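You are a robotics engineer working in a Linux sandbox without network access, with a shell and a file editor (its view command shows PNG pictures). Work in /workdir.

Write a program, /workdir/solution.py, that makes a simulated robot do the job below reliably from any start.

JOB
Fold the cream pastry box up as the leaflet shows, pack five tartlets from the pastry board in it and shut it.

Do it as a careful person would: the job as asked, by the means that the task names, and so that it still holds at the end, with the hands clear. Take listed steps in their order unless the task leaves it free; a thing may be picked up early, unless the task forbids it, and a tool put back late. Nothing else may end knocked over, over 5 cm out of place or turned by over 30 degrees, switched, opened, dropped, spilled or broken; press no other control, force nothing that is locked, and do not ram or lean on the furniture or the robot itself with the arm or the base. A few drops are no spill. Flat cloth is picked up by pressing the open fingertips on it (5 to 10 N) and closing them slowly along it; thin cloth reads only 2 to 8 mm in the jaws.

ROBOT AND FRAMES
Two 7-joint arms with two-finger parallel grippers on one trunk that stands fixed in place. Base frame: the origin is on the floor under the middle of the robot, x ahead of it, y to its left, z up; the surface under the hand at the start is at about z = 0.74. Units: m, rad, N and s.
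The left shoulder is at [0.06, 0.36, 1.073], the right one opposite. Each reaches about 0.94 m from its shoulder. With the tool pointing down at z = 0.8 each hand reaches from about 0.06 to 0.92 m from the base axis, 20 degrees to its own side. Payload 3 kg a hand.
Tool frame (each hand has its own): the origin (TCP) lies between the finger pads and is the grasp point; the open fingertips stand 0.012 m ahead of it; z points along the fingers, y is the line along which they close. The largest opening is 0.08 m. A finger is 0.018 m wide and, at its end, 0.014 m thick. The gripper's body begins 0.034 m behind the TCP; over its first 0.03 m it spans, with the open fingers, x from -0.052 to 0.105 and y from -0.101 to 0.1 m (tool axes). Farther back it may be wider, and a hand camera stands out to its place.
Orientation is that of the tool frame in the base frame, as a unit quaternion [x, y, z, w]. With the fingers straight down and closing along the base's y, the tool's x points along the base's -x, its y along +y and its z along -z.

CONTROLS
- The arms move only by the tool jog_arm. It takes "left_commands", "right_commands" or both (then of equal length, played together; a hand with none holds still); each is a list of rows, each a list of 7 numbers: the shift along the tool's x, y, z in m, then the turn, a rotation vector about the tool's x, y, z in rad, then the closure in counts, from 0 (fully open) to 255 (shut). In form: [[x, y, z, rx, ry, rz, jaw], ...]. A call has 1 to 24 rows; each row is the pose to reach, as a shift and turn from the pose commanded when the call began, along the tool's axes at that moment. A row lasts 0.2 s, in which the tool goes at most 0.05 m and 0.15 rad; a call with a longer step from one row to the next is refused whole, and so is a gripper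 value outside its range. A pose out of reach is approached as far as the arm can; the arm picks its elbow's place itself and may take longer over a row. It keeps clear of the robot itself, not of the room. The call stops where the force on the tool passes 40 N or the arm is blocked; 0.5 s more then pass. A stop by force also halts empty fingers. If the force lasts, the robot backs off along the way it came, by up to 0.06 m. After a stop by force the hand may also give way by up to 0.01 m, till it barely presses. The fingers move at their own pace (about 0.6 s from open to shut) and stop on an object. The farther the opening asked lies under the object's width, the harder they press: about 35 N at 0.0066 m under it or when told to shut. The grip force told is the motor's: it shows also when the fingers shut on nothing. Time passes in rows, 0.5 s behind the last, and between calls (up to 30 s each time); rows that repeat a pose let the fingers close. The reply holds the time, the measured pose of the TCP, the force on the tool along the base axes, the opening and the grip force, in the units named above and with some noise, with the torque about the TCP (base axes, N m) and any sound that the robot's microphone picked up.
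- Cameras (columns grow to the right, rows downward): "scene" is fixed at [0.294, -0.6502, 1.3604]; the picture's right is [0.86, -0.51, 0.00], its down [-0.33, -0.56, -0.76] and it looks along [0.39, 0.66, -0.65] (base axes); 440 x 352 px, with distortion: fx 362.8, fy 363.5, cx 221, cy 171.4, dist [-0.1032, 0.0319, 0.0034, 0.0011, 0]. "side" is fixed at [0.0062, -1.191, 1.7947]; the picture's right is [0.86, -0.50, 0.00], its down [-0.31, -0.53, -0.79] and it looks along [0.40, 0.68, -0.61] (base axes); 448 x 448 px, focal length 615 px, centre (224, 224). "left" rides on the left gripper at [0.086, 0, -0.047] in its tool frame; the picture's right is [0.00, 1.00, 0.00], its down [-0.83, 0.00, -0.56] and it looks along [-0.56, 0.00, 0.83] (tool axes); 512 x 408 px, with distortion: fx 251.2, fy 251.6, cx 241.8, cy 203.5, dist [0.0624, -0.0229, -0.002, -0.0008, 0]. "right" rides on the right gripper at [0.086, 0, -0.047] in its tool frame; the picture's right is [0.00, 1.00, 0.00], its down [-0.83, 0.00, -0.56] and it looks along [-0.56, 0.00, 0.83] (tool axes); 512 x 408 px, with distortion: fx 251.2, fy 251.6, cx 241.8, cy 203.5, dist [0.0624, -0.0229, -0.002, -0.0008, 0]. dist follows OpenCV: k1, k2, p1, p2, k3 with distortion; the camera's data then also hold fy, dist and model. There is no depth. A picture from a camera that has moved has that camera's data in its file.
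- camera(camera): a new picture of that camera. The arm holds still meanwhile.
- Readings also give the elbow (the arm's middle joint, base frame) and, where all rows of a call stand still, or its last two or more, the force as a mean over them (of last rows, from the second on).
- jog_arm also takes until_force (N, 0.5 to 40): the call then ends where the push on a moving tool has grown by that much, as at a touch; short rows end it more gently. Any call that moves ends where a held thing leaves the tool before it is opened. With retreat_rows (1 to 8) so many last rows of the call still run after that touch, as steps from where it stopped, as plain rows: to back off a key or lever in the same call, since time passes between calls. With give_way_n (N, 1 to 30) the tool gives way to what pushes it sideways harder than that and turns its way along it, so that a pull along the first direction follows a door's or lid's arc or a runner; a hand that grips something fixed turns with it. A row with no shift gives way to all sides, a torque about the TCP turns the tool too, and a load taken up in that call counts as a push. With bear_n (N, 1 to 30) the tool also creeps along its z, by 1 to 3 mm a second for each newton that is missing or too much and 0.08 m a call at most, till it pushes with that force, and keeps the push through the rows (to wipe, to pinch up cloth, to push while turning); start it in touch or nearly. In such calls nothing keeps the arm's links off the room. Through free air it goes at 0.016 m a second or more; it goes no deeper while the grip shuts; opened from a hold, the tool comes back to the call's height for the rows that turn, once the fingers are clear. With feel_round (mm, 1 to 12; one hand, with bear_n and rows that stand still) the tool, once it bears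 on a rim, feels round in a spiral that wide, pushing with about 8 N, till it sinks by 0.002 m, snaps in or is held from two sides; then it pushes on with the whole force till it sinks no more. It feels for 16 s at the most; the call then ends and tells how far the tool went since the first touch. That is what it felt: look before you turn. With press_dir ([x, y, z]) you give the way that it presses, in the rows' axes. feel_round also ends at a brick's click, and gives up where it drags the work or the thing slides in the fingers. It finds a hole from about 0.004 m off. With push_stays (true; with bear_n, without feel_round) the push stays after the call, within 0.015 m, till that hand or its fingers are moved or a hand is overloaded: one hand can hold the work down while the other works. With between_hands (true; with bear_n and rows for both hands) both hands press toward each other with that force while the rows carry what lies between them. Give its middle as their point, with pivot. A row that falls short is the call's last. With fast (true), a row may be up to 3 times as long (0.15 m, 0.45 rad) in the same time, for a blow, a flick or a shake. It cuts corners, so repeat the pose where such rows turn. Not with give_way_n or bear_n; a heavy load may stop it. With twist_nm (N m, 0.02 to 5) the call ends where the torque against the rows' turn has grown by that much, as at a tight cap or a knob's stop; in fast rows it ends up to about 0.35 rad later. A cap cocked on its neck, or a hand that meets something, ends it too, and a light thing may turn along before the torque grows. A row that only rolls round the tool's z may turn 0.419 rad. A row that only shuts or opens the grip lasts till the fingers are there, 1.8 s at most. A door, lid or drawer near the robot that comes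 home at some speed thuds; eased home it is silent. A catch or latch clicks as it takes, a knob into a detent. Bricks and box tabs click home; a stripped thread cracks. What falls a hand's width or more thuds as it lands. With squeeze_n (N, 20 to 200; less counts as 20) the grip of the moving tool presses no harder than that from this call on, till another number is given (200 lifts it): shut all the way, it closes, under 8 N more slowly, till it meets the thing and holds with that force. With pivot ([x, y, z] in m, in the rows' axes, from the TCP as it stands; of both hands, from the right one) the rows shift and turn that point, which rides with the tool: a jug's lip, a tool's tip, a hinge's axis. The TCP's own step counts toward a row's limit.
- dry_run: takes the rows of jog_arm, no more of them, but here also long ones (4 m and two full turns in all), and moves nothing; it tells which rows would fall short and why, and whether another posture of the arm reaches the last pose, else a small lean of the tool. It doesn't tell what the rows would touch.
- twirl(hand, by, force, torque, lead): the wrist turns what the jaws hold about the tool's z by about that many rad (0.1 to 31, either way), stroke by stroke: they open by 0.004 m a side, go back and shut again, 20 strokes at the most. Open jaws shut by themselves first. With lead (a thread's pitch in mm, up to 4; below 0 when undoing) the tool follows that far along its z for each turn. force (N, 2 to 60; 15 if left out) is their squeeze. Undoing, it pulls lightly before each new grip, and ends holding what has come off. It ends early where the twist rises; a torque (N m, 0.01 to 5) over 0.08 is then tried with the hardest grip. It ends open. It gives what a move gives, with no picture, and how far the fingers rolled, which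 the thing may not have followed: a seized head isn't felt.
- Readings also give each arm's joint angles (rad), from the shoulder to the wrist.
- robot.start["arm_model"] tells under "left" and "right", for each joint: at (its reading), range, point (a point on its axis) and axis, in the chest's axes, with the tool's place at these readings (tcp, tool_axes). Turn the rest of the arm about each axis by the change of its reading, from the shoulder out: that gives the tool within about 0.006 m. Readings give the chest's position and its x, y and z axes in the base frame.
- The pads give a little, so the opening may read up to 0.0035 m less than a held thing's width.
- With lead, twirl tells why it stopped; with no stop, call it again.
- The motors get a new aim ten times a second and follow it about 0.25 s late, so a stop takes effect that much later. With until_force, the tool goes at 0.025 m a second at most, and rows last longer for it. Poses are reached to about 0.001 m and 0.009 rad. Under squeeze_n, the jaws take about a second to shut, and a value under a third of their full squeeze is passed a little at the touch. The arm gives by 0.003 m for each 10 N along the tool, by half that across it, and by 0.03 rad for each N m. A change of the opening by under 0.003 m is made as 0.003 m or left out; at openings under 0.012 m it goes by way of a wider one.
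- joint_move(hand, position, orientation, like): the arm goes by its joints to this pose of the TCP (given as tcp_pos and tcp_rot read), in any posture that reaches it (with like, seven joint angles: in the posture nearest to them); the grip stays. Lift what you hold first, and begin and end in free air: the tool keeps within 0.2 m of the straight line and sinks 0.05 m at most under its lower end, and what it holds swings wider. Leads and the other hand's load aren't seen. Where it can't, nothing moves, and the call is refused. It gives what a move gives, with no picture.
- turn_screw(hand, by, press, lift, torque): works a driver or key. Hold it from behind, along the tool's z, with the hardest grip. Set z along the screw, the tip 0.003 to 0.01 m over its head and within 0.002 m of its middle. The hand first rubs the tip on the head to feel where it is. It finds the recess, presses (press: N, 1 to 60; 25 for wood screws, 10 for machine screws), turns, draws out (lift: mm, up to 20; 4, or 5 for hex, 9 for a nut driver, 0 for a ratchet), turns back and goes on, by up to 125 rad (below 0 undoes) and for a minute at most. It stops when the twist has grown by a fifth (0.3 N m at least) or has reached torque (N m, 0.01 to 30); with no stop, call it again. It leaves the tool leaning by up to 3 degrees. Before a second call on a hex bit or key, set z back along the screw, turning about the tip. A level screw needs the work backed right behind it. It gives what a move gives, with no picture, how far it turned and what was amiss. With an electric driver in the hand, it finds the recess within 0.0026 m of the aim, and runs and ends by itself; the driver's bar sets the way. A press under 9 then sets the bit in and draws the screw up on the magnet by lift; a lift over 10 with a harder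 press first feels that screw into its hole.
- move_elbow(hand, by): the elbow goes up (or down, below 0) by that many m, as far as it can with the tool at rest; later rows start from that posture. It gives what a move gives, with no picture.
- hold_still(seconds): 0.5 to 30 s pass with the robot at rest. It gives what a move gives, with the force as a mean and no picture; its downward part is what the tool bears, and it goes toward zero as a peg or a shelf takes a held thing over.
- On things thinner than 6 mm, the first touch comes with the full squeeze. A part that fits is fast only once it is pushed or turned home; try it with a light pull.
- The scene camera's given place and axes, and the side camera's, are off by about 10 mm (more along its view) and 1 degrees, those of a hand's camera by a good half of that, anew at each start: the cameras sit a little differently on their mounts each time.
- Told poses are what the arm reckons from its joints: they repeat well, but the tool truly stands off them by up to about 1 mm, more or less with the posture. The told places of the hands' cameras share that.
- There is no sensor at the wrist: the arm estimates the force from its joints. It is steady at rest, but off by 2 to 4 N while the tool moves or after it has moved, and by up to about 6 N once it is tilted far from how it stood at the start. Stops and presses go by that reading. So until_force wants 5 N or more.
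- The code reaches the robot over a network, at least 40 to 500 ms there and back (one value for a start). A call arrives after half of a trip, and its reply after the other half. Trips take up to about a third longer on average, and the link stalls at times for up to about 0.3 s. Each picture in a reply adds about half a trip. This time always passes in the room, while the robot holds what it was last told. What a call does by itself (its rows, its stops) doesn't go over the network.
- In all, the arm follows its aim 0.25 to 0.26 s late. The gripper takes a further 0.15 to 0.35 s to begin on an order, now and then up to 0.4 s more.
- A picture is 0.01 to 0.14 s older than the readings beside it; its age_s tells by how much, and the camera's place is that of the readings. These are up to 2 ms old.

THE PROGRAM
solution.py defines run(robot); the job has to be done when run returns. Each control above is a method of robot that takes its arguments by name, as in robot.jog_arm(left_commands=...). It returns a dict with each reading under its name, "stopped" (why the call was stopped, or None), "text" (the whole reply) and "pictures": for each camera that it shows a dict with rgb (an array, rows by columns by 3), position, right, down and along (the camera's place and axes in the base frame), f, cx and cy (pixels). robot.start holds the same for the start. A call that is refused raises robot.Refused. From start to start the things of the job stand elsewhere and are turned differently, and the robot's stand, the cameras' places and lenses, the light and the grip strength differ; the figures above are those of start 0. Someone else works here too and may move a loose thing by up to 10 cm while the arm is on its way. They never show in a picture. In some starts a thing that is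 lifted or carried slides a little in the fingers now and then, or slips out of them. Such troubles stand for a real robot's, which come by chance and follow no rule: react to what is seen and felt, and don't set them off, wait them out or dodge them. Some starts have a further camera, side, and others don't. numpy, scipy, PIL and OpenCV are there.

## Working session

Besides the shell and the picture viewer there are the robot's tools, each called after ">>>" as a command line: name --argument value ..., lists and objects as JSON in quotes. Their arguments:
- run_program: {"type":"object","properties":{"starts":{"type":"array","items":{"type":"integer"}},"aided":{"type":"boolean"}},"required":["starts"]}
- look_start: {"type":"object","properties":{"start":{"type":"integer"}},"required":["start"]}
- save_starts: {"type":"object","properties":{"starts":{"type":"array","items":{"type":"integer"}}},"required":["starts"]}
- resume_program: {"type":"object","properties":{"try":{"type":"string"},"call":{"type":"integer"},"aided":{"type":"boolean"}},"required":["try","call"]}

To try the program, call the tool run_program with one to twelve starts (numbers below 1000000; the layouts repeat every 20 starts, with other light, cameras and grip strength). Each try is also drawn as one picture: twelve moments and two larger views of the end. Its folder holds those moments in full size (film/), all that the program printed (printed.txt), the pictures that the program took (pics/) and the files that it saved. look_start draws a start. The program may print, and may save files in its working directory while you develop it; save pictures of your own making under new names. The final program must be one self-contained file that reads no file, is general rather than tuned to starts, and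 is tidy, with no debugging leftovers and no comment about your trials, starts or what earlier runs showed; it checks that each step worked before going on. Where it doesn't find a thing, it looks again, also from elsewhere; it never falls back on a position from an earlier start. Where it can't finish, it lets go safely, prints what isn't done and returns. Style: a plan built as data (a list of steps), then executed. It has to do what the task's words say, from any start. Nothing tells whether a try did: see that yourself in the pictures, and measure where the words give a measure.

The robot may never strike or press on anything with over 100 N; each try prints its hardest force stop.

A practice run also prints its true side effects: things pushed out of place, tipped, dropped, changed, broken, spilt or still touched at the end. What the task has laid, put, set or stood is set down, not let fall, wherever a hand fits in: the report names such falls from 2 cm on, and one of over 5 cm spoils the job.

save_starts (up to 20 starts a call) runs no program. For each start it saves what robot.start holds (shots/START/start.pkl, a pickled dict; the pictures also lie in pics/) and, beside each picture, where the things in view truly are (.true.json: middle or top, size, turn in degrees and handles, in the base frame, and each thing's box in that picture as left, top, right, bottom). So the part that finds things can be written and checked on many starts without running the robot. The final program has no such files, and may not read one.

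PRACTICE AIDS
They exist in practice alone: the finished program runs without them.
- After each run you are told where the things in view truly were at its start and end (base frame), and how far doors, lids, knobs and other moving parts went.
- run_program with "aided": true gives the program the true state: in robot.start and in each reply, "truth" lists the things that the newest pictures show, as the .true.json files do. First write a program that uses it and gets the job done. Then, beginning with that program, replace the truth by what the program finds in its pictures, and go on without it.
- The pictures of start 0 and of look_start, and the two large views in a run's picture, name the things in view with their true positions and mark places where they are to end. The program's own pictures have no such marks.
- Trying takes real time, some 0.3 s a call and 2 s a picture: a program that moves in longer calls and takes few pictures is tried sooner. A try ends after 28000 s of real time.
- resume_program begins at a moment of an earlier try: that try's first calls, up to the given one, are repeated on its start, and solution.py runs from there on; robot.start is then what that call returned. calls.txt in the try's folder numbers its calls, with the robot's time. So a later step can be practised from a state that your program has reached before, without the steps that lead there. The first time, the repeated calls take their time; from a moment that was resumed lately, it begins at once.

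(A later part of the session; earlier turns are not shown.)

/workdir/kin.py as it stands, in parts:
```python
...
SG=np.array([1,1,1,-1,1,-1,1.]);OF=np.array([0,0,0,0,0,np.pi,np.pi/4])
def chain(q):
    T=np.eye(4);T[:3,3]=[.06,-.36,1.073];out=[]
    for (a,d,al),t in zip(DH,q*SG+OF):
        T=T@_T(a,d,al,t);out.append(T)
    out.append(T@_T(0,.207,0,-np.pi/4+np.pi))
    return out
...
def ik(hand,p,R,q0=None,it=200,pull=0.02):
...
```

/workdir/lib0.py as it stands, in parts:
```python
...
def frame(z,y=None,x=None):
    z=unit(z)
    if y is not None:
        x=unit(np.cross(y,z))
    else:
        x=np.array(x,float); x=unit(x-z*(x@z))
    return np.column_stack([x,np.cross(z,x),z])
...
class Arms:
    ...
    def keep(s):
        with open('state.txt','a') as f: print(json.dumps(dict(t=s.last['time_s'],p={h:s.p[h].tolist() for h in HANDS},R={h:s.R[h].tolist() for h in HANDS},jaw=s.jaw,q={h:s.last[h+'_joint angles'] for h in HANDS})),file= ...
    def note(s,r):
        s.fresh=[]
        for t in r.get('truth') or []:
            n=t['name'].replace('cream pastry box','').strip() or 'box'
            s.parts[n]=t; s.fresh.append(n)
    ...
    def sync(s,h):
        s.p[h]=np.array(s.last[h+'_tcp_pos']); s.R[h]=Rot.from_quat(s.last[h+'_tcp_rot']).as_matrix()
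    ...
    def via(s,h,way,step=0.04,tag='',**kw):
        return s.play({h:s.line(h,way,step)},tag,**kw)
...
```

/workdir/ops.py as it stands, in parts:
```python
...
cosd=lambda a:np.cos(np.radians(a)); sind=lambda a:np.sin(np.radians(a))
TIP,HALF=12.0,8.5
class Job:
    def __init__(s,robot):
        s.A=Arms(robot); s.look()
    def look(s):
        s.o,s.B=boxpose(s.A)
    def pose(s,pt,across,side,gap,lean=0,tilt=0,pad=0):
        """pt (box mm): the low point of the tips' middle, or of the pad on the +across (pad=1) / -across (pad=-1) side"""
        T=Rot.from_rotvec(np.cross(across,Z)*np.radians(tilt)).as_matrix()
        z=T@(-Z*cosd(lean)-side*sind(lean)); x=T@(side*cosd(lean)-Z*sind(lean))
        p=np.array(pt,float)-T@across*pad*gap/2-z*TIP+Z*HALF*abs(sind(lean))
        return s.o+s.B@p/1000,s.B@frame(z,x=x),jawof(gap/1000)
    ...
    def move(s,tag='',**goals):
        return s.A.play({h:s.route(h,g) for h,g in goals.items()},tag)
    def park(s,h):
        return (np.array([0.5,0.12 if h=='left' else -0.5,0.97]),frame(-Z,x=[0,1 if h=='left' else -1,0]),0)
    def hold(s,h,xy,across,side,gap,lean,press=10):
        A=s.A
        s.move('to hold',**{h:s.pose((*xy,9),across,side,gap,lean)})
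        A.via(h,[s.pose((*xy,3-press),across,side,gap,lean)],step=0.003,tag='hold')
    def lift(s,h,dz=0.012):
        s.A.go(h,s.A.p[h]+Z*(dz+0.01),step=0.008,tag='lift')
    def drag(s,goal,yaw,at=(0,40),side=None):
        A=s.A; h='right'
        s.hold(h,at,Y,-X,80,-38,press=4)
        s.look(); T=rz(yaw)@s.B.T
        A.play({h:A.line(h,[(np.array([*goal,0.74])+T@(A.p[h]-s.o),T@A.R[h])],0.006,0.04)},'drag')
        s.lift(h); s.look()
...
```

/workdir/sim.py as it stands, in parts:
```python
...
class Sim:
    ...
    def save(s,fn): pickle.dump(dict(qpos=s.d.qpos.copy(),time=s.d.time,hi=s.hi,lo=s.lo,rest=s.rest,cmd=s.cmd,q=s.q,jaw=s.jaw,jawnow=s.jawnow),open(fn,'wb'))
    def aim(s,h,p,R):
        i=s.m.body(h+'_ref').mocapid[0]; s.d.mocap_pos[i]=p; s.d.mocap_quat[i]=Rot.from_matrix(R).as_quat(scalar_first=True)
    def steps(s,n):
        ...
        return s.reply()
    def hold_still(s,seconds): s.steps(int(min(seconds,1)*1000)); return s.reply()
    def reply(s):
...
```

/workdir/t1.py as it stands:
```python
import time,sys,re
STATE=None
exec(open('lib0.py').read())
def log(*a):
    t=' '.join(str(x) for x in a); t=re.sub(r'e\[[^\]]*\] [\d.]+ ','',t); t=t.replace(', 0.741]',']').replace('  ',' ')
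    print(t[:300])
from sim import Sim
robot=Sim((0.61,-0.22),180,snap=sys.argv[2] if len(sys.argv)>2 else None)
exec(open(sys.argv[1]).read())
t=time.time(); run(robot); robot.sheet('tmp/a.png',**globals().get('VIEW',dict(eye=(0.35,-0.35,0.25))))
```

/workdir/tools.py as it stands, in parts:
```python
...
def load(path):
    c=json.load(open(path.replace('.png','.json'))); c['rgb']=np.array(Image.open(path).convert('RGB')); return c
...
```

```bash
cd /workdir && python3 -c "
from PIL import Image
import glob
fs=sorted(glob.glob('runs/002_start0/pics/0*_right.png'))[1:]
ims=[Image.open(f) for f in fs]
W=Image.new('RGB',(512*3,408*3))
for i,m in enumerate(ims[:9]): W.paste(m,(512*(i%3),408*(i//3)))
W.save('tmp/a.png')
"; python3 - <<'E'
import json,glob
for n in range(20):
    d=json.load(open(glob.glob(f'/workdir/shots/{n}/pics/*scene.true.json')[0]))
    d=d if isinstance(d,list) else d['things']
    b=[t for t in d if t['name']=='cream pastry box'][0]
    ts=[t['centre'][:2] for t in d if t['name']=='tartlet']
    other=set(t['name'] for t in d if not t['name'].startswith(('cream','tartlet')))
    print(n,b['centre'][:2],b['yaw'],len(ts),ts,other,len(glob.glob(f'/workdir/shots/{n}/pics/*side.png')))
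E
```

```text
0 [0.665, -0.058] 169.0 5 [[0.637, 0.191], [0.717, 0.164], [0.557, 0.217], [0.702, 0.253], [0.622, 0.28]] set() 1
1 [0.592, -0.176] 169.0 5 [[0.627, 0.204], [0.697, 0.261], [0.704, 0.171], [0.62, 0.294], [0.549, 0.238]] {'pastry board'} 1
2 [0.658, -0.16] -180.0 5 [[0.653, 0.28], [0.686, 0.357], [0.743, 0.287], [0.62, 0.203], [0.71, 0.21]] {'pastry board'} 1
3 [0.682, -0.168] 178.0 5 [[0.595, 0.139], [0.679, 0.145], [0.727, 0.069], [0.56, 0.055], [0.644, 0.062]] {'pastry board'} 1
4 [0.68, -0.269] 143.0 5 [[0.587, 0.128], [0.602, 0.039], [0.735, 0.142], [0.669, 0.091], [0.653, 0.18]] {'pastry board'} 1
5 [0.699, -0.012] -170.0 5 [[0.644, 0.298], [0.805, 0.348], [0.789, 0.259], [0.725, 0.323], [0.708, 0.234]] set() 1
6 [0.706, -0.226] 119.0 5 [[0.812, 0.155], [0.739, 0.114], [0.809, 0.246], [0.736, 0.204], [0.663, 0.163]] set() 1
7 [0.692, -0.195] 140.0 5 [[0.629, 0.059], [0.57, 0.196], [0.559, 0.107], [0.49, 0.154], [0.639, 0.149]] {'pastry board'} 1
8 [0.635, -0.189] -125.0 5 [[0.569, 0.285], [0.714, 0.249], [0.728, 0.339], [0.635, 0.222], [0.649, 0.312]] {'pastry board'} 1
9 [0.681, -0.176] -178.0 5 [[0.738, 0.223], [0.741, 0.133], [0.813, 0.187], [0.662, 0.26], [0.665, 0.169]] {'pastry board'} 1
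10 [0.695, -0.199] 164.0 5 [[0.703, 0.296], [0.773, 0.165], [0.78, 0.248], [0.697, 0.213], [0.69, 0.129]] {'pastry board'} 1
11 [0.693, -0.293] -163.0 5 [[0.698, 0.109], [0.777, 0.153], [0.696, 0.193], [0.775, 0.237], [0.694, 0.276]] set() 1
12 [0.698, -0.251] -173.0 5 [[0.824, 0.092], [0.745, 0.136], [0.822, 0.008], [0.826, 0.176], [0.743, 0.052]] set() 1
13 [0.631, -0.102] 162.0 5 [[0.669, 0.257], [0.749, 0.231], [0.589, 0.283], [0.605, 0.194], [0.685, 0.168]] set() 1
14 [0.679, -0.044] 176.0 5 [[0.591, 0.275], [0.63, 0.356], [0.541, 0.343], [0.581, 0.424], [0.68, 0.289]] set() 1
15 [0.684, -0.161] -151.0 5 [[0.732, 0.258], [0.819, 0.282], [0.762, 0.343], [0.79, 0.197], [0.675, 0.319]] set() 1
16 [0.557, -0.168] 165.0 5 [[0.731, 0.139], [0.563, 0.127], [0.647, 0.133], [0.599, 0.21], [0.683, 0.216]] {'pastry board'} 1
17 [0.642, -0.057] 144.0 5 [[0.745, 0.205], [0.666, 0.234], [0.655, 0.324], [0.733, 0.295], [0.588, 0.263]] set() 1
18 [0.638, -0.123] -162.0 5 [[0.753, 0.302], [0.638, 0.207], [0.701, 0.142], [0.727, 0.222], [0.664, 0.287]] {'pastry board'} 1
19 [0.678, -0.194] 171.0 5 [[0.69, 0.181], [0.815, 0.263], [0.724, 0.257], [0.781, 0.187], [0.747, 0.11]] set() 1
```

View /workdir/tmp/a.png

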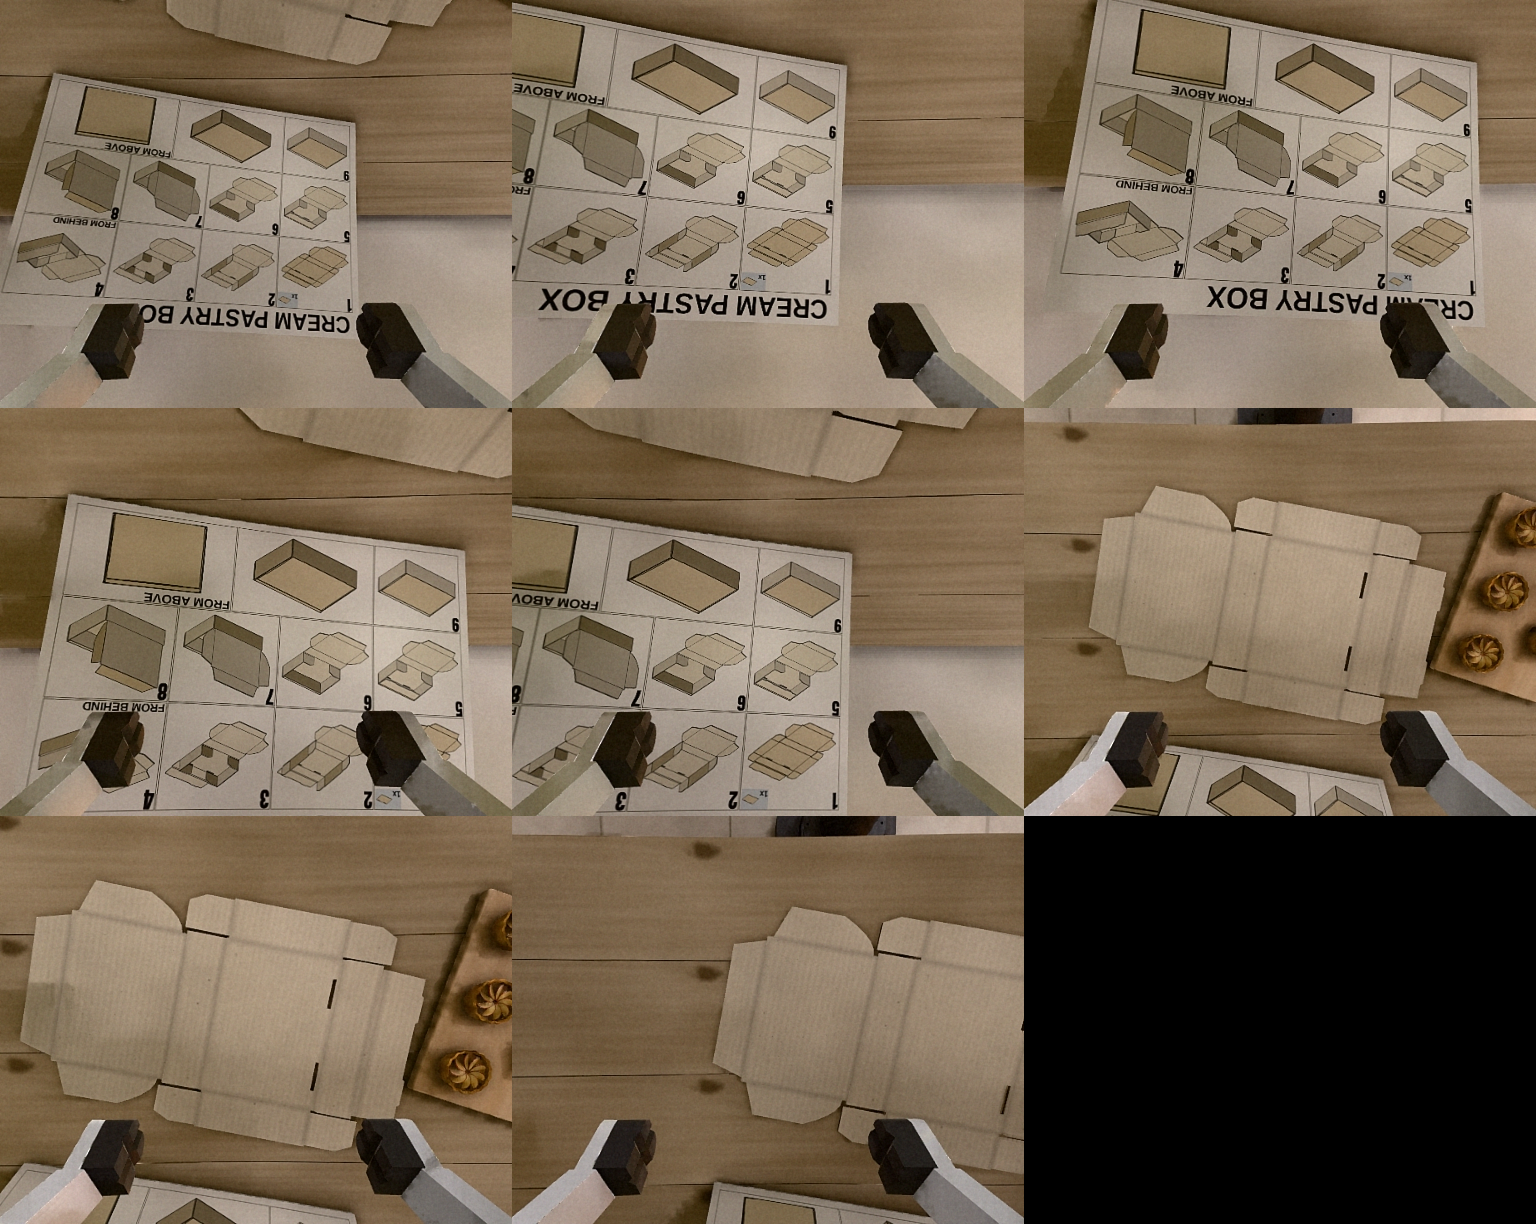

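```bash
cd /workdir && cp ops.py tmp/ops_old.py && python3 - <<'E'
s=open('ops.py').read()
a=s.index('    def drag(')
s=s[:a]+'''    def angle(s,name,default=None):
        A=s.A
        if name in A.fresh: return A.parts[name]['now']
        log('no truth for',name); return default
    def raise_panel(s,h,name,hinge,u,side,L,lean=20,strokes=((11,25),(9,50))):
        A=s.A; hinge=np.array([*hinge,0.])
        at=lambda r,z:s.pose(hinge+u*r+Z*z,u,side,80,lean,-2.5,pad=1)
        s.move('to edge',**{h:at(L+8,8)})
        rest=0
        for d,top in strokes:
            s.look()
            A.via(h,[at(L+6,3),at(L+5,0),at(L*cosd(rest)-d+3,0)],step=0.003,tag='in')
            ts=np.linspace(rest,top,9)[1:]
            A.via(h,[at(L*cosd(t)-(d-3+min(3,i+1))*min(1,(60-t)/35),L*(sind(t)-sind(rest))) for i,t in enumerate(ts)],tag=f'arc{top}')
            if top<45:
                A.via(h,[at(L+6,L*sind(top)-8),at(L+7,6)],step=0.01,tag='release'); rest=s.angle(name,8)
        s.look()
    def push_panel(s,h,hinge,u,side,L,end,lean=20):
        A=s.A; hinge=np.array([*hinge,0.]); r=L-9
        at=lambda r,z:s.pose(hinge+u*r+Z*z,u,side,80,lean,-2.5,pad=1)
        A.via(h,[at(L*cosd(t)+1.5,L*sind(t)-9) if t<=90 else at(r*cosd(t)+1.5*sind(t),1.5+r*sind(t)-1.5*cosd(t)) for t in np.linspace(55,end,int((end-55)/6))],tag=f'push{end}')
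        A.via(h,[at(r*cosd(end)+8,r*sind(end)+10),at(4,L+2),at(22,L+14)],step=0.012,tag='off')
    def side(s,sx):
        n='right side' if sx>0 else 'left side'
        s.look(); s.hold('left',(-4*sx,-46),X,-Y,76,18)
        s.raise_panel('right',n,(96.5*sx,26),X*sx,Y,48,22)
        s.push_panel('right',(96.5*sx,26),X*sx,Y,48,135,22)
    def ear(s,h,sx,sy,gap_end,lean=0):
        A=s.A; u=X*sx; side=Y*sy; z=27
        at=lambda x,y,g,z=z:s.pose((sx*x,sy*y,z),u,side,g,lean,0,pad=-1)
        s.look(); s.move('to ear',**{h:at(142,113,10,40)})
        A.via(h,[at(142,113,10),at(118,113,10),at(100,113,26),at(86,108,44),at(74,96,58),at(67,80,66),at(64,62,68),at(66,46,66),at(70,40,58)],step=0.007,tag='ear sweep')
        c=lambda g:at(98-g,40,g)
        A.via(h,[at(70,40,40),c(gap_end),c(gap_end),c(gap_end),c(gap_end)],step=0.006,tag='ear pinch')
        A.via(h,[at(66,40,56),at(66,40,56),at(66,40,56),at(62,40,62,45),at(62,40,62,75)],step=0.015,tag='ear off')
'''
open('ops.py','w').write(s)
E
cat > e.py <<'E'
exec(open('ops.py').read())
def run(robot):
    J=Job(robot); A=J.A
    J.side(1); J.lift('left'); J.move(right=J.pose((0,120,120),X,Y,80,20)); J.side(-1); J.lift('left')
    J.move(right=J.pose((0,150,120),X,Y,10,0))
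    J.hold('left',(0,-110),X,-Y,80,0,press=7)
    J.ear('right',1,1,22); J.ear('right',-1,1,22)
    J.move(left=J.pose((0,-150,120),X,-Y,10,0))
    J.hold('right',(0,135),X,Y,80,10,press=7)
    J.ear('left',1,-1,22,12); J.ear('left',-1,-1,22,12)
    J.move(left=J.pose((0,-150,120),X,-Y,10,0))
    if hasattr(robot,'save'): robot.save('tmp/ears.pkl')
E
time python3 t1.py e.py | cut -c1-230
```

```text
[3.5] to hold l: F[-0. -0. 0.] g76.0 | box [0.61, -0.22] 180.0 t0 CLEAR 7 barend hand {}
[5.3] hold l: F[ 0. -0.1 24.7] g76.0 | box [0.61, -0.22] 180.0 t0 {L.pada|box 12, L.padb|box 12}
[8.8] to edge r: F[0. 0. 0.] g80.0 | box [0.61, -0.22] 180.0 t0 {L.pada|box 12, L.padb|box 12}
[11.0] in r: F[-12.9 -2.4  0.2] g81.0 | box [0.612, -0.22] -179.4 t0 {L.pada|box 12, L.padb|box 13, R.pada|table 4, R.pada|right side 13}
[13.1] arc25 r: F[-14.  -2.5  2.7] g81.1 | box [0.614, -0.219] -178.8 t0 RS=25 {L.pada|box 12, L.padb|box 13, R.pada|right side 15}
[14.4] release r: F[ 0. -0. 0.] g80.0 | box [0.614, -0.219] -178.8 t0 RS=8 {L.pada|box 12, L.padb|box 13, R.pada|right side 8}
[16.7] in r: F[-12.5 -0.9  1.4] g81.0 | box [0.614, -0.219] -178.7 t0 RS=9 {L.pada|box 12, L.padb|box 13, R.pada|table 5, R.pada|right side 13}
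[18.9] arc50 r: F[-4.9 -1.7 0.1] g80.5 | box [0.615, -0.219] -178.3 t0 RS=49 {L.pada|box 12, L.padb|box 13, R.pada|right side 16}
[22.0] push135 r: F[-13.9 -3.  13.5] g81.0 | box [0.618, -0.219] -176.8 t0 RFE=-66 RS=117 {L.pada|box 20, L.padb|box 13, R.pada|right side 19, L.body|right front ear 17, L.body|right side 10}
[23.7] off r: F[ 0. 0. -0.] g80.0 | box [0.618, -0.219] -176.7 t0 RFE=-34 RS=99 {L.pada|box 15, R.pada|right side 10, L.body|right front ear 16, L.body|right side 10}
[24.8] lift l: F[ 0. -0. -0.] g76.0 | box [0.616, -0.221, 0.745] -176.0 t2 BW=1 LBE=1 lid=1 RFE=-29 RS=65 {L.pada|box 8, L.body|right side 8, L.body|right front ear 1, L.padb|box 1}
[26.3] r: F[ 0. -0. 0.] g80.0 | box [0.616, -0.221, 0.745] -176.0 t2 BW=1 LBE=1 lid=1 RFE=-29 RS=65 {}
[28.2] to hold l: F[0. 0. 0.] g76.0 | box [0.616, -0.221, 0.745] -176.0 t2 BW=1 LBE=1 lid=1 RFE=-29 RS=65 {}
[29.9] hold l: F[-0.4 -0.6 24.7] g76.0 | box [0.616, -0.221] -175.9 t0 RFE=-27 RS=81 {L.padb|box 12, L.pada|box 12}
[31.8] to edge r: F[-0. -0. 0.] g80.0 | box [0.616, -0.221] -175.9 t0 RFE=-27 RS=81 {L.pada|box 12, L.padb|box 12}
[34.1] in r: F[13. -1.3 0.1] g81.0 | box [0.614, -0.221] -176.4 t0 RFE=-26 RS=80 {L.pada|box 13, L.padb|box 12, R.padb|table 4, R.padb|left side 13}
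[36.2] arc25 r: F[14.1 -1.4 2.7] g81.0 | box [0.612, -0.221] -177.0 t0 LS=25 RFE=-26 RS=80 {L.pada|box 13, L.padb|box 12, R.padb|left side 15}
[37.5] release r: F[-0. -0. 0.] g80.0 | box [0.612, -0.221] -177.0 t0 LS=8 RFE=-26 RS=80 {L.pada|box 13, L.padb|box 11, R.padb|left side 8}
[39.7] in r: F[12.5 0.  1.4] g81.0 | box [0.612, -0.221] -177.1 t0 LS=9 RFE=-26 RS=80 {L.pada|box 13, L.padb|box 12, R.padb|table 5, R.padb|left side 13}
[41.8] arc50 r: F[ 5. -1.2 0.2] g80.5 | box [0.611, -0.221] -177.5 t0 LS=50 RFE=-26 RS=80 {L.pada|box 13, L.padb|box 12, R.padb|left side 16}
[44.9] push135 r: F[15.6 -2. 14.2] g81.1 | box [0.608, -0.221] -179.1 t0 LFE=-68 LS=115 RFE=-27 RS=80 {L.pada|box 13, L.padb|box 20, R.padb|left side 21, L.body|left front ear 19, L.body|left side 10, L.body|right side 6}
[46.6] off r: F[-0. -0. -0.] g80.0 | box [0.608, -0.221] -179.1 t0 LFE=-35 LS=99 RFE=-27 RS=81 {L.padb|box 15, L.body|right side 4, R.padb|left side 11, L.body|left front ear 17, L.body|left side 10}
[47.7] lift l: F[-0. -0. -0.] g76.0 | box [0.61, -0.222, 0.746] -179.7 t3 BW=1 LFE=-32 LS=64 lid=1 RFE=-31 RS=64 {L.padb|box 7, L.body|left side 8, L.body|left front ear 1, L.pada|box 3}
[49.4] r: F[-0. -0. 0.] g10.0 | box [0.61, -0.222, 0.746] -179.7 t3 BW=1 LFE=-32 LS=64 lid=1 RFE=-31 RS=64 {}
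[51.7] to hold l: F[ 0. -0.3 0.7] g80.0 | box [0.61, -0.222, 0.745] -179.7 t2 BW=1 FW=-2 LFE=-31 LS=68 lid=1 RFE=-31 RS=67 {L.fingera|front wall 0, L.fingerb|front wall 0}
[53.2] hold l: F[ 0. -0.9 17.5] g80.0 | box [0.61, -0.223, 0.742] -179.7 t0 LFE=-29 LS=81 RFE=-29 RS=81 WT=1 {L.fingera|front wall 9, L.fingerb|front wall 10, L.padb|front wall 0}
[54.9] to ear r: F[ 0. -0. 0.] g10.0 | box [0.61, -0.223, 0.742] -179.7 t0 LFE=-29 LS=81 RFE=-29 RS=81 WT=1 {L.fingera|front wall 9, L.fingerb|front wall 10}
[59.8] ear sweep r: F[ 0.4 -1.2 0.1] g58.1 | box [0.61, -0.223, 0.742] -179.7 t0 LFE=-29 LS=81 RBE=144 RFE=-32 RS=82 WT=1 CLEAR 7 barend barend CLEAR 4 barend barend {L.fingera|front wall 10, L.fingerb|front wall 10, R.fingerb|rig
[61.5] ear pinch r: F[-1.4 -0.1 1.1] g22.7 | box [0.61, -0.223] -179.7 t0 LFE=-29 LS=81 RBE=154 RFE=-32 RS=89 WT=1 CLEAR 1 barend barend ..6.. CLEAR -3 barend barend CLEAR -3 barend barend {R.padb|right back ear 2, L.fingera|front
[63.4] ear off r: F[ 0. 0. -0.] g62.0 | box [0.61, -0.223, 0.742] -179.7 t0 LFE=-29 LS=81 RBE=86 RFE=-32 RS=82 WT=1 CLEAR 1 barend barend ..4.. CLEAR 1 barend barend CLEAR 6 barend barend {R.padb|right back ear 1, L.fingera|front 
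[65.7] to ear r: F[-0. 0. 0.] g10.0 | box [0.61, -0.223, 0.742] -179.7 t0 LFE=-28 LS=81 RBE=85 RFE=-32 RS=82 WT=1 {L.fingera|front wall 10, L.fingerb|front wall 10}
[70.6] ear sweep r: F[-0.4 -1.2 0.1] g58.1 | box [0.61, -0.223, 0.742] -179.7 t0 LBE=144 LFE=-33 LS=82 RBE=85 RFE=-32 RS=82 WT=1 CLEAR 7 l7 barend ..8.. CLEAR -28 l7 barend CLEAR -28 l7 barend {L.fingera|front wall 10, L.fingerb|f
[72.3] ear pinch r: F[ 1.5 -0.1 1. ] g22.7 | box [0.61, -0.223] -179.7 t0 LBE=154 LFE=-34 LS=89 RBE=85 RFE=-31 RS=82 WT=1 CLEAR -29 l7 barend ..6.. CLEAR -31 l7 barend CLEAR -31 l7 barend {L.fingera|front wall 9, L.fingerb|front w
[74.2] ear off r: F[-0. 0. -0.] g62.0 | box [0.61, -0.223, 0.742] -179.7 t0 LBE=86 LFE=-33 LS=82 RBE=85 RFE=-31 RS=82 WT=1 CLEAR -29 l7 barend ..7.. CLEAR -30 l7 barend CLEAR -18 l7 barend {R.pada|left back ear 2, L.fingera|front 
[75.7] l: F[-0. 0. 0.] g10.0 | box [0.611, -0.223, 0.746] -180.0 t3 BW=1 LBE=85 LFE=-33 LS=64 lid=1 RBE=85 RFE=-32 RS=64 CLEAR -29 l7 barend ..3.. CLEAR -30 l6b barend CLEAR -28 l7 barend {}
[77.7] to hold r: F[-0. -0. 0.] g80.0 | box [0.611, -0.223, 0.746] -180.0 t3 BW=1 LBE=85 LFE=-33 LS=64 lid=1 RBE=85 RFE=-32 RS=64 {}
[79.2] hold r: F[ 0.  0.1 17.1] g80.0 | box [0.611, -0.223, 0.746] -180.0 t3 BW=1 LBE=85 LFE=-32 LS=64 lid=1 RBE=85 RFE=-32 RS=64 {R.pada|lid 9, R.padb|lid 9}
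[80.9] to ear l: F[-0.  0.  0.1] g10.0 | box [0.611, -0.223, 0.746] -180.0 t3 BW=1 LBE=85 LFE=-32 LS=64 lid=1 RBE=85 RFE=-32 RS=64 {R.pada|lid 9, R.padb|lid 9}
[85.8] ear sweep l: F[0.1 1.3 0.2] g58.0 | box [0.61, -0.226, 0.746] -179.4 t3 BW=2 LBE=85 LFE=-32 LS=64 lid=1 RBE=85 RFE=136 RS=63 left FORCE 41 row 6 ..6.. left FORCE 41 row 6 left FORCE 41 row 11 {L.pada|right front ear 43, R.p
[87.5] ear pinch l: F[-1.8 1.6 1.3] g22.8 | box [0.611, -0.226, 0.744] -179.5 t2 BW=2 LBE=85 LFE=-30 LS=70 RBE=85 RFE=150 RS=90 {L.padb|right side 4, L.pada|right front ear 2, R.pada|lid 9, R.padb|lid 9}
[89.6] ear off l: F[-0. 0. -0.] g62.0 | box [0.61, -0.226, 0.746] -179.5 t2 BW=1 LBE=85 LFE=-32 LS=65 lid=1 RBE=85 RFE=59 RS=63 {L.padb|right side 2, L.pada|right front ear 2, R.pada|lid 9, R.padb|lid 9}
[91.9] to ear l: F[0.1 0.1 0.6] g10.0 | box [0.61, -0.225, 0.746] -179.5 t3 BW=1 LBE=85 LFE=-32 LS=65 lid=1 RBE=85 RFE=57 RS=63 left REACH 50 q=[ 0.51 1.4  0.22 0.5 -0.04 1.26 -1.02] ..3.. left REACH 50 q=[ 0.51 1.4  0.22 0.5 -0.0
[96.8] ear sweep l: F[-0.1 1.3 0.1] g58.0 | box [0.61, -0.228, 0.742] -179.9 t0 LBE=85 LFE=136 LS=62 RBE=85 RFE=57 RS=63 left REACH 50 q=[ 0.52 1.52 0.18 0.5 -0.  1.18 -1.04] ..17.. left REACH 50 q=[ 0.52 1.52 0.18 0.5 -0.  1.18 -
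[98.5] ear pinch l: F[1.5 0.8 1.6] g22.7 | box [0.61, -0.227] -179.8 t0 LBE=85 LFE=152 LS=89 RBE=85 RFE=57 RS=63 left REACH 50 q=[ 0.63 1.54 0.17 0.5 -0.  1.15 -0.93] ..6.. left REACH 50 q=[ 0.63 1.54 0.17 0.5 -0.  1.15 -0.93] lef
[100.6] ear off l: F[-0. 0. -0.] g62.0 | box [0.61, -0.227] -179.8 t0 LBE=85 LFE=59 LS=62 RBE=85 RFE=57 RS=63 left REACH 50 q=[ 0.63 1.53 0.17 0.5  0.  1.15 -0.93] ..8.. left REACH 50 q=[ 0.63 1.53 0.17 0.5  0.  1.15 -0.93] left R
[102.3] l: F[-0. 0. 0.] g10.0 | box [0.61, -0.227] -179.8 t0 LBE=85 LFE=58 LS=62 RBE=85 RFE=57 RS=63 left REACH 50 q=[ 0.63 1.39 0.17 0.5 -0.  1.23 -0.91] {R.pada|lid 9, R.padb|lid 9}
real	0m32.836s
user	0m31.945s
sys	0m0.223s
```

```bash
cd /workdir && head -12 runs/014_start0/calls.txt | cut -c1-150; python3 - <<'E'
import json,glob,numpy as np,kin
np.set_printoptions(precision=2,suppress=True,linewidth=150)
f=glob.glob('runs/014_start0/**/state.txt',recursive=True)[0]
L=[json.loads(l) for l in open(f)]
q={h:None for h in('left','right')}
for i,j in enumerate(L):
    o=[]
    for h in q:
        real=np.array(j['q'][h])
        if q[h] is not None and i>5:
            p,R=kin.fk(h,real); q[h]=kin.ik(h,p,R,q[h])[0]
        else: q[h]=real
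        o+=[real,q[h][[0,2,4]]]
    print(j['t'],*o)
E
```

```text
1 5.4 s jog_arm
2 6.6 s jog_arm
3 8.0 s jog_arm
4 13.5 s jog_arm
5 15.1 s jog_arm
6 16.3 s jog_arm
7 20.2 s jog_arm
8 22.4 s move_elbow
9 25.4 s jog_arm
10 27.3 s jog_arm
11 30.1 s jog_arm
12 32.7 s jog_arm
5.4 [-0.02 -0.16 -0.    2.24 -0.    1.06 -0.02] [-0.02 -0.   -0.  ] [ 0.45  0.59 -0.06  1.98 -1.55  0.33 -1.09] [ 0.45 -0.06 -1.55]
6.6 [-0.02 -0.16 -0.01  2.24 -0.    1.06 -0.02] [-0.02 -0.01 -0.  ] [ 0.47  0.74 -0.07  1.88 -1.7   0.32 -0.92] [ 0.47 -0.07 -1.7 ]
8.0 [-0.02 -0.16 -0.    2.24 -0.    1.06 -0.02] [-0.02 -0.   -0.  ] [ 0.47  0.75 -0.08  1.87 -1.71  0.32 -0.89] [ 0.47 -0.08 -1.71]
13.5 [-0.02 -0.16 -0.    2.24 -0.    1.06 -0.02] [-0.02 -0.   -0.  ] [ 0.18  0.63  0.01  2.06 -2.52  0.25 -0.43] [ 0.18  0.01 -2.52]
15.1 [-0.02 -0.16 -0.    2.24 -0.    1.06 -0.02] [-0.02 -0.   -0.  ] [ 0.08  0.61  0.07  2.1  -2.69  0.26 -0.36] [ 0.08  0.07 -2.69]
16.3 [-0.02 -0.16 -0.    2.24 -0.    1.06 -0.02] [-0.02 -0.   -0.  ] [ 0.09  0.57  0.05  2.11 -2.66  0.22 -0.38] [ 0.09  0.05 -2.66]
20.2 [ 0.3   0.    0.2   2.35  0.01  0.79 -1.07] [0.3  0.2  0.01] [ 0.18 -0.12 -0.49  2.48 -0.08  0.78 -1.82] [ 0.13 -0.56 -2.86]
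25.4 [ 0.4   1.12  0.31  1.23  0.1   0.66 -1.23] [0.4  0.31 0.11] [ 1.16 -0.75 -1.41  2.42 -0.87  1.08 -1.25] [ 0.14 -0.57 -2.86]
27.3 [ 0.4   1.14  0.31  1.21  0.1   0.66 -1.23] [0.4  0.31 0.11] [ 1.16 -0.75 -1.41  2.42 -0.87  1.08 -1.25] [ 0.14 -0.57 -2.86]
30.1 [ 0.4   1.14  0.31  1.2   0.1   0.66 -1.23] [0.4  0.31 0.11] [ 2.36 -0.88 -2.32  2.36 -1.18  0.21 -0.49] [ 0.05  0.04 -2.25]
32.7 [ 0.4   1.15  0.31  1.19  0.1   0.66 -1.23] [0.4  0.31 0.11] [ 2.36 -0.93 -2.31  2.31 -1.15  0.26 -0.55] [ 0.1  -0.01 -2.28]
34.8 [ 0.4   1.15  0.31  1.19  0.1   0.66 -1.23] [0.4  0.31 0.11] [ 2.32 -0.91 -2.25  2.32 -1.11  0.29 -0.56] [ 0.12 -0.03 -2.29]
36.2 [ 0.4   1.15  0.31  1.19  0.1   0.66 -1.23] [0.4  0.31 0.11] [ 2.36 -0.89 -2.32  2.36 -1.2   0.22 -0.48] [ 0.06  0.04 -2.25]
39.0 [ 0.4   1.15  0.31  1.19  0.1   0.67 -1.23] [0.4  0.31 0.11] [ 2.33 -0.96 -2.28  2.3  -1.14  0.3  -0.59] [ 0.12 -0.03 -2.29]
41.1 [ 0.4   1.15  0.31  1.2   0.1   0.66 -1.23] [0.4  0.31 0.11] [ 2.25 -0.93 -2.17  2.31 -1.06  0.37 -0.64] [ 0.04  0.08 -2.5 ]
44.3 [ 0.4   1.15  0.31  1.2   0.1   0.66 -1.23] [0.4  0.31 0.11] [ 2.31 -1.06 -2.16  2.1  -0.99  0.5  -0.79] [-0.06  0.26 -2.86]
46.1 [ 0.4   1.15  0.31  1.2   0.1   0.66 -1.23] [0.4  0.31 0.11] [ 2.2  -0.93 -2.08  2.29 -0.99  0.45 -0.73] [-0.12  0.33 -2.86]
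47.5 [ 0.4   1.11  0.32  1.24  0.1   0.66 -1.23] [0.4  0.31 0.11] [ 2.2  -0.93 -2.08  2.29 -0.98  0.45 -0.73] [-0.12  0.33 -2.86]
49.8 [ 0.39  1.11  0.32  1.24  0.1   0.66 -1.23] [0.4  0.31 0.11] [ 2.56 -1.26 -2.04  1.35 -0.74  0.98 -1.11] [ 0.31 -1.07 -1.64]
52.2 [ 0.59  0.96  0.13  1.43 -0.06  0.7  -0.9 ] [ 0.61  0.1  -0.02] [ 2.56 -1.26 -2.04  1.36 -0.74  0.98 -1.1 ] [ 0.31 -1.08 -1.64]
54.0 [ 0.59  0.98  0.13  1.42 -0.06  0.7  -0.9 ] [ 0.61  0.1  -0.02] [ 2.56 -1.26 -2.04  1.36 -0.74  0.98 -1.1 ] [ 0.31 -1.08 -1.64]
55.7 [ 0.59  0.98  0.13  1.42 -0.06  0.7  -0.9 ] [ 0.62  0.1  -0.02] [ 2.53 -1.33 -2.13  1.46 -0.78  0.85 -1.09] [ 0.3  -1.01 -1.66]
58.3 [ 0.59  0.98  0.13  1.42 -0.06  0.7  -0.91] [ 0.61  0.1  -0.02] [ 2.5  -1.31 -2.15  1.54 -0.81  0.8  -1.06] [ 0.29 -0.98 -1.69]
60.3 [ 0.59  0.98  0.13  1.42 -0.06  0.7  -0.91] [ 0.61  0.1  -0.02] [ 2.47 -1.28 -2.12  1.59 -0.81  0.81 -1.04] [ 0.29 -0.97 -1.73]
61.8 [ 0.59  0.98  0.13  1.42 -0.06  0.7  -0.9 ] [ 0.61  0.1  -0.02] [ 2.53 -1.34 -2.13  1.46 -0.79  0.86 -1.09] [ 0.3  -1.01 -1.65]
64.4 [ 0.59  0.98  0.14  1.42 -0.06  0.7  -0.91] [ 0.61  0.11 -0.02] [ 2.48 -1.3  -2.15  1.57 -0.81  0.77 -1.03] [ 0.29 -0.96 -1.71]
66.5 [ 0.59  0.98  0.13  1.42 -0.06  0.7  -0.91] [ 0.61  0.1  -0.02] [ 2.44 -1.24 -2.12  1.66 -0.8   0.78 -1.  ] [ 0.28 -0.88 -1.83]
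69.7 [ 0.59  0.98  0.13  1.42 -0.06  0.7  -0.91] [ 0.61  0.1  -0.02] [ 2.33 -1.16 -2.12  1.9  -0.85  0.67 -0.9 ] [-0.02  0.21 -2.86]
72.3 [ 0.59  0.98  0.13  1.42 -0.06  0.7  -0.9 ] [ 0.61  0.1  -0.02] [ 2.38 -1.19 -2.07  1.72 -0.79  0.81 -0.97] [ 0.23 -0.67 -2.05]
73.5 [ 0.58  0.95  0.14  1.44 -0.06  0.71 -0.9 ] [ 0.61  0.1  -0.02] [ 2.38 -1.19 -2.07  1.72 -0.79  0.81 -0.97] [ 0.23 -0.67 -2.05]
```

```bash
cd /workdir
python3 - <<'E'
import numpy as np,kin
STATE=None
exec(open('lib0.py').read())
np.set_printoptions(precision=2)
for h,p,x in(('right',(0.56,-0.40,0.95),(0,-1,0)),('left',(0.56,0.10,0.95),(0,1,0))):
    R=frame(-Z,x=x)
    for q3 in (0.4,0.8,1.1,1.4):
        q=kin.ik(h,p,R)[0]
        for k in range(60):
            q[2]+=np.clip(q3-q[2],-.1,.1); q[0]-=0.0; q=kin.ik(h,p,R,q)[0]
        print(h,q,kin.chain(q)[3][:3,3])
E
python3 - <<'E'
s=open('/workdir/sim.py').read()
s=s.replace("    def hold_still(","""    def joint_move(s,hand,position,orientation,like):
        h=hand; s.cmd[h]=(np.array(position),Rot.from_quat(orientation).as_matrix()); s.q[h]=kin.ik(h,*s.cmd[h],like)[0]
        s.d.joint(h).qpos[:]=[*position,orientation[3],*orientation[:3]]; s.aim(h,*s.cmd[h]); s.steps(50); return s.reply()
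    def hold_still(""")
open('/workdir/sim.py','w').write(s)
E
```

```text
right [-0.48  0.04  0.4   2.37 -0.02  0.74 -1.63] [ 0.15 -0.37  1.39]
right [-0.88  0.05  0.8   2.37 -0.06  0.74 -1.61] [ 0.15 -0.38  1.39]
right [-1.18  0.08  1.1   2.37 -0.11  0.74 -1.57] [ 0.15 -0.39  1.38]
right [-1.48  0.23  1.4   2.36 -0.33  0.77 -1.42] [ 0.15 -0.44  1.38]
left [ 0.09  0.22  0.4   2.14 -0.12  0.8  -1.01] [ 0.2  -0.32  1.37]
left [-0.3   0.28  0.8   2.14 -0.28  0.82 -0.9 ] [ 0.21 -0.35  1.36]
left [-0.57  0.42  1.1   2.12 -0.49  0.88 -0.75] [ 0.24 -0.39  1.35]
left [-0.77  0.79  1.39  2.08 -0.9   1.1  -0.5 ] [ 0.28 -0.47  1.29]
```

```bash
cd /workdir && cat >> kin.py <<'E'
def swivel(q):
    C=chain(np.array(q));S=C[0][:3,3];W=C[5][:3,3];E=C[3][:3,3];n=(W-S)/np.linalg.norm(W-S)
    up=np.array([0,0,1.])-n*n[2];up/=np.linalg.norm(up);e=E-S
    return np.degrees(np.arctan2(e@np.cross(n,up),e@up))
def ik_sw(hand,p,R,sw,q=None):
    q=ik(hand,p,R,q)[0]
    for k in range(200):
        d=sw-swivel(q)
        if abs(d)<0.3: break
        C=chain(q);T=C[-1];J=np.array([np.r_[np.cross(c[:3,2],T[:3,3]-c[:3,3]),c[:3,2]]*s for c,s in zip(C[:7],SG)]).T
        n=np.linalg.svd(J)[2][-1];g=(swivel(q+1e-4*n)-swivel(q))/1e-4
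        q=ik(hand,p,R,q+n*np.clip(d/g,-.05,.05))[0]
    return q
E
python3 - <<'E'
import numpy as np,kin
STATE=None
exec(open('lib0.py').read())
np.set_printoptions(precision=2)
print(kin.swivel([1.16,-0.75,-1.41,2.42,-0.87,1.08,-1.25]),kin.swivel([2.36,-0.88,-2.32,2.36,-1.18,0.21,-0.49]),kin.swivel([2.56,-1.26,-2.04,1.35,-0.74,0.98,-1.11]),kin.swivel([0.4,1.12,0.31,1.23,0.1,0.66,-1.23]))
for h,p,x in(('right',(0.62,-0.42,0.92),(0,-1,0)),('left',(0.60,0.06,0.92),(0,1,0))):
    R=frame(-Z,x=x)
    for sw in (0,20,35,50):
        q=kin.ik_sw(h,p,R,sw)
        print(h,sw,q,kin.chain(q)[3][:3,3])
E
```

```text
44.092712211772515 37.169007179392096 58.31790904290483 16.25548097921146
right 0 [-0.11  0.25 -0.    2.16  0.    0.73 -1.68] [ 0.22 -0.38  1.36]
right 20 [-1.04  0.43  0.96  2.14 -0.49  0.81 -1.34] [ 0.21 -0.48  1.34]
right 35 [-1.25  0.65  1.22  2.11 -0.78  0.94 -1.16] [ 0.2  -0.54  1.31]
right 50 [-1.34  0.89  1.37  2.09 -1.02  1.11 -1.03] [ 0.2  -0.59  1.26]
left 0 [ 0.51  0.39  0.    1.95 -0.    0.8  -1.06] [ 0.23 -0.26  1.33]
left 20 [-0.19  0.52  0.75  1.93 -0.46  0.87 -0.77] [ 0.28 -0.34  1.32]
left 35 [-0.44  0.71  1.06  1.9  -0.75  0.99 -0.6 ] [ 0.3  -0.39  1.29]
left 50 [-0.55  0.93  1.27  1.88 -0.99  1.15 -0.48] [ 0.33 -0.43  1.24]
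```

```bash
cd /workdir && python3 - <<'E'
s=open('ops.py').read()
s=s.replace("""    def park(s,h):
        return (np.array([0.5,0.12 if h=='left' else -0.5,0.97]),frame(-Z,x=[0,1 if h=='left' else -1,0]),0)
""","""    def park(s,h):
        return (np.array(PARK[h][0]),frame(-Z,x=[0,1 if h=='left' else -1,0]),0)
    def home(s,h):
        A=s.A; p,R,_=s.park(h)
        A.last=A.r.joint_move(hand=h,position=p.tolist(),orientation=Rot.from_matrix(R).as_quat().tolist(),like=PARK[h][1]); A.note(A.last); A.sync(h); A.keep()
        log('home',h,A.last[h+'_joint angles'],A.last[h+'_tcp_pos'])
""")
s=s.replace("class Job:","""PARK={'right':((0.62,-0.42,0.92),[-1.25,0.65,1.22,2.11,-0.78,0.94,-1.16]),'left':((0.60,0.06,0.92),[-0.19,0.52,0.75,1.93,-0.46,0.87,-0.77])}
class Job:""")
a=s.index('    def side(')
s=s[:a]+'''    def side(s,sx):
        n='right side' if sx>0 else 'left side'
        s.look()
        if sx>0: s.hold('left',(-38,-45),X,-Y,80,20); y=22
        else: s.hold('left',(30,-50),X,-Y,80,5); y=30
        s.raise_panel('right',n,(96.5*sx,y),X*sx,Y,48,23)
        s.push_panel('right',(96.5*sx,y),X*sx,Y,48,135,23)
    def ear(s,h,sx,sy,gap_end,lean=0,tilt=0):
        A=s.A; u=X*sx; side=Y*sy; z=27
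        at=lambda x,y,g,z=z:s.pose((sx*x,sy*y,z),u,side,g,lean,tilt,pad=-1)
        s.look(); s.move('to ear',**{h:at(136,113,6,40)})
        A.via(h,[at(136,113,6),at(118,113,6),at(100,113,26),at(86,108,44),at(74,96,58),at(67,80,66),at(64,62,68),at(66,46,66),at(70,40,58)],step=0.007,tag='ear sweep')
        c=lambda g:at(98-g+30*sind(tilt)*-1,40,g)
        A.via(h,[at(70,40,40),c(gap_end),c(gap_end),c(gap_end),c(gap_end)],step=0.006,tag='ear pinch')
        A.via(h,[at(66,40,56),at(66,40,56),at(66,40,56),at(62,40,62,45),at(62,40,62,75)],step=0.015,tag='ear off')
'''
open('ops.py','w').write(s)
E
cat > e.py <<'E'
exec(open('ops.py').read())
def run(robot):
    J=Job(robot); A=J.A
    J.home('left'); J.home('right')
    J.side(1); J.lift('left'); J.move(right=J.pose((0,120,120),X,Y,80,20)); J.side(-1); J.lift('left')
    J.move(right=J.pose((0,150,120),X,Y,10,0))
    J.hold('left',(0,-110),X,-Y,80,15,press=7)
    J.ear('right',1,1,22); J.ear('right',-1,1,22)
    J.move(left=J.pose((0,-150,120),X,-Y,10,0),right=J.pose((0,135,120),X,Y,80,10))
    J.hold('right',(0,110),X,Y,80,15,press=7)
    J.ear('left',1,-1,22,10); J.ear('left',-1,-1,22,18,8)
    J.move(left=J.pose((0,-150,120),X,-Y,10,0))
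    if hasattr(robot,'save'): robot.save('tmp/ears.pkl')
E
sed -i 's/robot=Sim((0.61,-0.22)/robot=Sim((0.60,-0.20)/' t1.py
python3 t1.py e.py | sed 's/| box [^t]*t/t/; s/[LR].pad.|box [0-9]*,* *//g' | grep -E 'CLEAR|REACH|FORCE|body|cam|block|off' | cut -c1-250
```

```text
[21.2] off r: F[ 0. 0. -0.] g80.0 t0 RS=71 {R.pada|right side 4}
[44.3] off r: F[-0. 0. -0.] g80.0 t0 LS=71 RS=71 {L.fingera|box 4, L.fingerb|box 3, R.padb|left side 4}
[60.9] ear off r: F[-0. -0. -0.] g62.0 t0 LS=71 RBE=14 RS=71 {R.fingerb|right side 6, L.pada|front wall 9, L.padb|front wall 10}
[68.1] ear sweep r: F[-0.2 -1.4 0.3] g58.1 t0 LBE=148 LFE=-2 LS=70 RBE=14 RS=71 {L.pada|front wall 9, L.padb|front wall 10, R.fingera|left back ear 15, L.body|left front ear 3, R.pada|left back ear 2}
[71.9] ear off r: F[-0. -0. -0.] g62.0 t0 LBE=89 LFE=-2 LS=71 RBE=14 RS=71 {R.pada|left back ear 1, L.pada|front wall 9, L.padb|front wall 8, R.fingera|left back ear 1}
[86.9] ear off l: F[ 0. 0. -0.] g62.0 t0 LBE=88 LFE=-2 LS=71 RBE=14 RFE=87 RS=71 {L.pada|right front ear 1, R.padb|back wall 9, R.pada|lid 9, L.fingera|right front ear 1}
[97.7] ear off l: F[ 0. -0. -0.] g62.0 t0 LBE=88 LFE=85 LS=71 RBE=14 RFE=87 RS=71 {L.pada|left side 0, L.padb|left front ear 1, R.pada|back wall 2, R.padb|back wall 9, R.pada|lid 7, L.fingerb|left front ear 1}
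```

```bash
cd /workdir && python3 t1.py e.py | sed 's/[LR].pad.|box [0-9]*,* *//g' | sed -n '22,33p' | cut -c1-280
```

```text
[39.5] arc50 r: F[ 5.1 -2.  0.3] g80.5 | box [0.6, -0.2] 179.9 t0 LS=50 RS=71 {L.fingera|box 4, L.fingerb|box 3, R.padb|left side 16}
[42.6] push135 r: F[3.9 0. 4. ] g80.3 | box [0.6, -0.2] 179.9 t0 LBE=-1 LFE=-1 LS=131 RS=71 {L.fingera|box 4, L.fingerb|box 3, R.padb|left side 6}
[44.3] off r: F[-0. 0. -0.] g80.0 | box [0.6, -0.2] 179.8 t0 LS=71 RS=71 {L.fingera|box 4, L.fingerb|box 3, R.padb|left side 4}
[45.4] lift l: F[-0. 0. -0.] g80.0 | box [0.6, -0.201] 179.8 t0 LS=71 RS=71 {L.fingera|box 1, L.fingerb|box 1, }
[47.1] r: F[-0. -0. 0.] g10.0 | box [0.6, -0.201] 179.8 t0 LS=71 RS=71 {}
[49.2] to hold l: F[0. 0. 0.] g80.0 | box [0.6, -0.201] 179.8 t0 LS=71 RS=71 {}
[50.7] hold l: F[-0. -0.1 17. ] g80.0 | box [0.6, -0.201] 179.8 t0 LS=71 RS=71 WT=1 {L.pada|front wall 9, L.padb|front wall 9}
[52.4] to ear r: F[ 0. -0. 0.] g6.0 | box [0.6, -0.201] 179.8 t0 LS=71 RS=71 WT=1 {L.pada|front wall 8, L.padb|front wall 8}
[57.1] ear sweep r: F[-5. -3.4 1.7] g57.0 | box [0.626, -0.184, 0.744] -169.2 t2 BW=-7 FW=2 LS=72 lid=5 RBE=28 RFE=-1 RS=105 WT=1 {L.pada|front wall 10, L.padb|front wall 10, R.fingerb|right back ear 26, R.fingerb|right side 8}
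[58.8] ear pinch r: F[-2.5 -1.1 0.7] g21.5 | box [0.627, -0.185, 0.742] -168.9 t1 BW=-3 FW=1 LS=71 lid=2 RBE=24 RS=99 {R.fingerb|right side 5, L.pada|front wall 8, L.padb|front wall 9}
[60.9] ear off r: F[-0. -0. -0.] g62.0 | box [0.629, -0.185, 0.742] -168.0 t0 LS=71 RBE=14 RS=71 {R.fingerb|right side 6, L.pada|front wall 9, L.padb|front wall 10}
[63.4] to ear r: F[-0. 0. 0.] g6.0 | box [0.629, -0.185, 0.742] -168.0 t0 LS=71 RBE=14 RS=71 {L.pada|front wall 8, L.padb|front wall 9}
```

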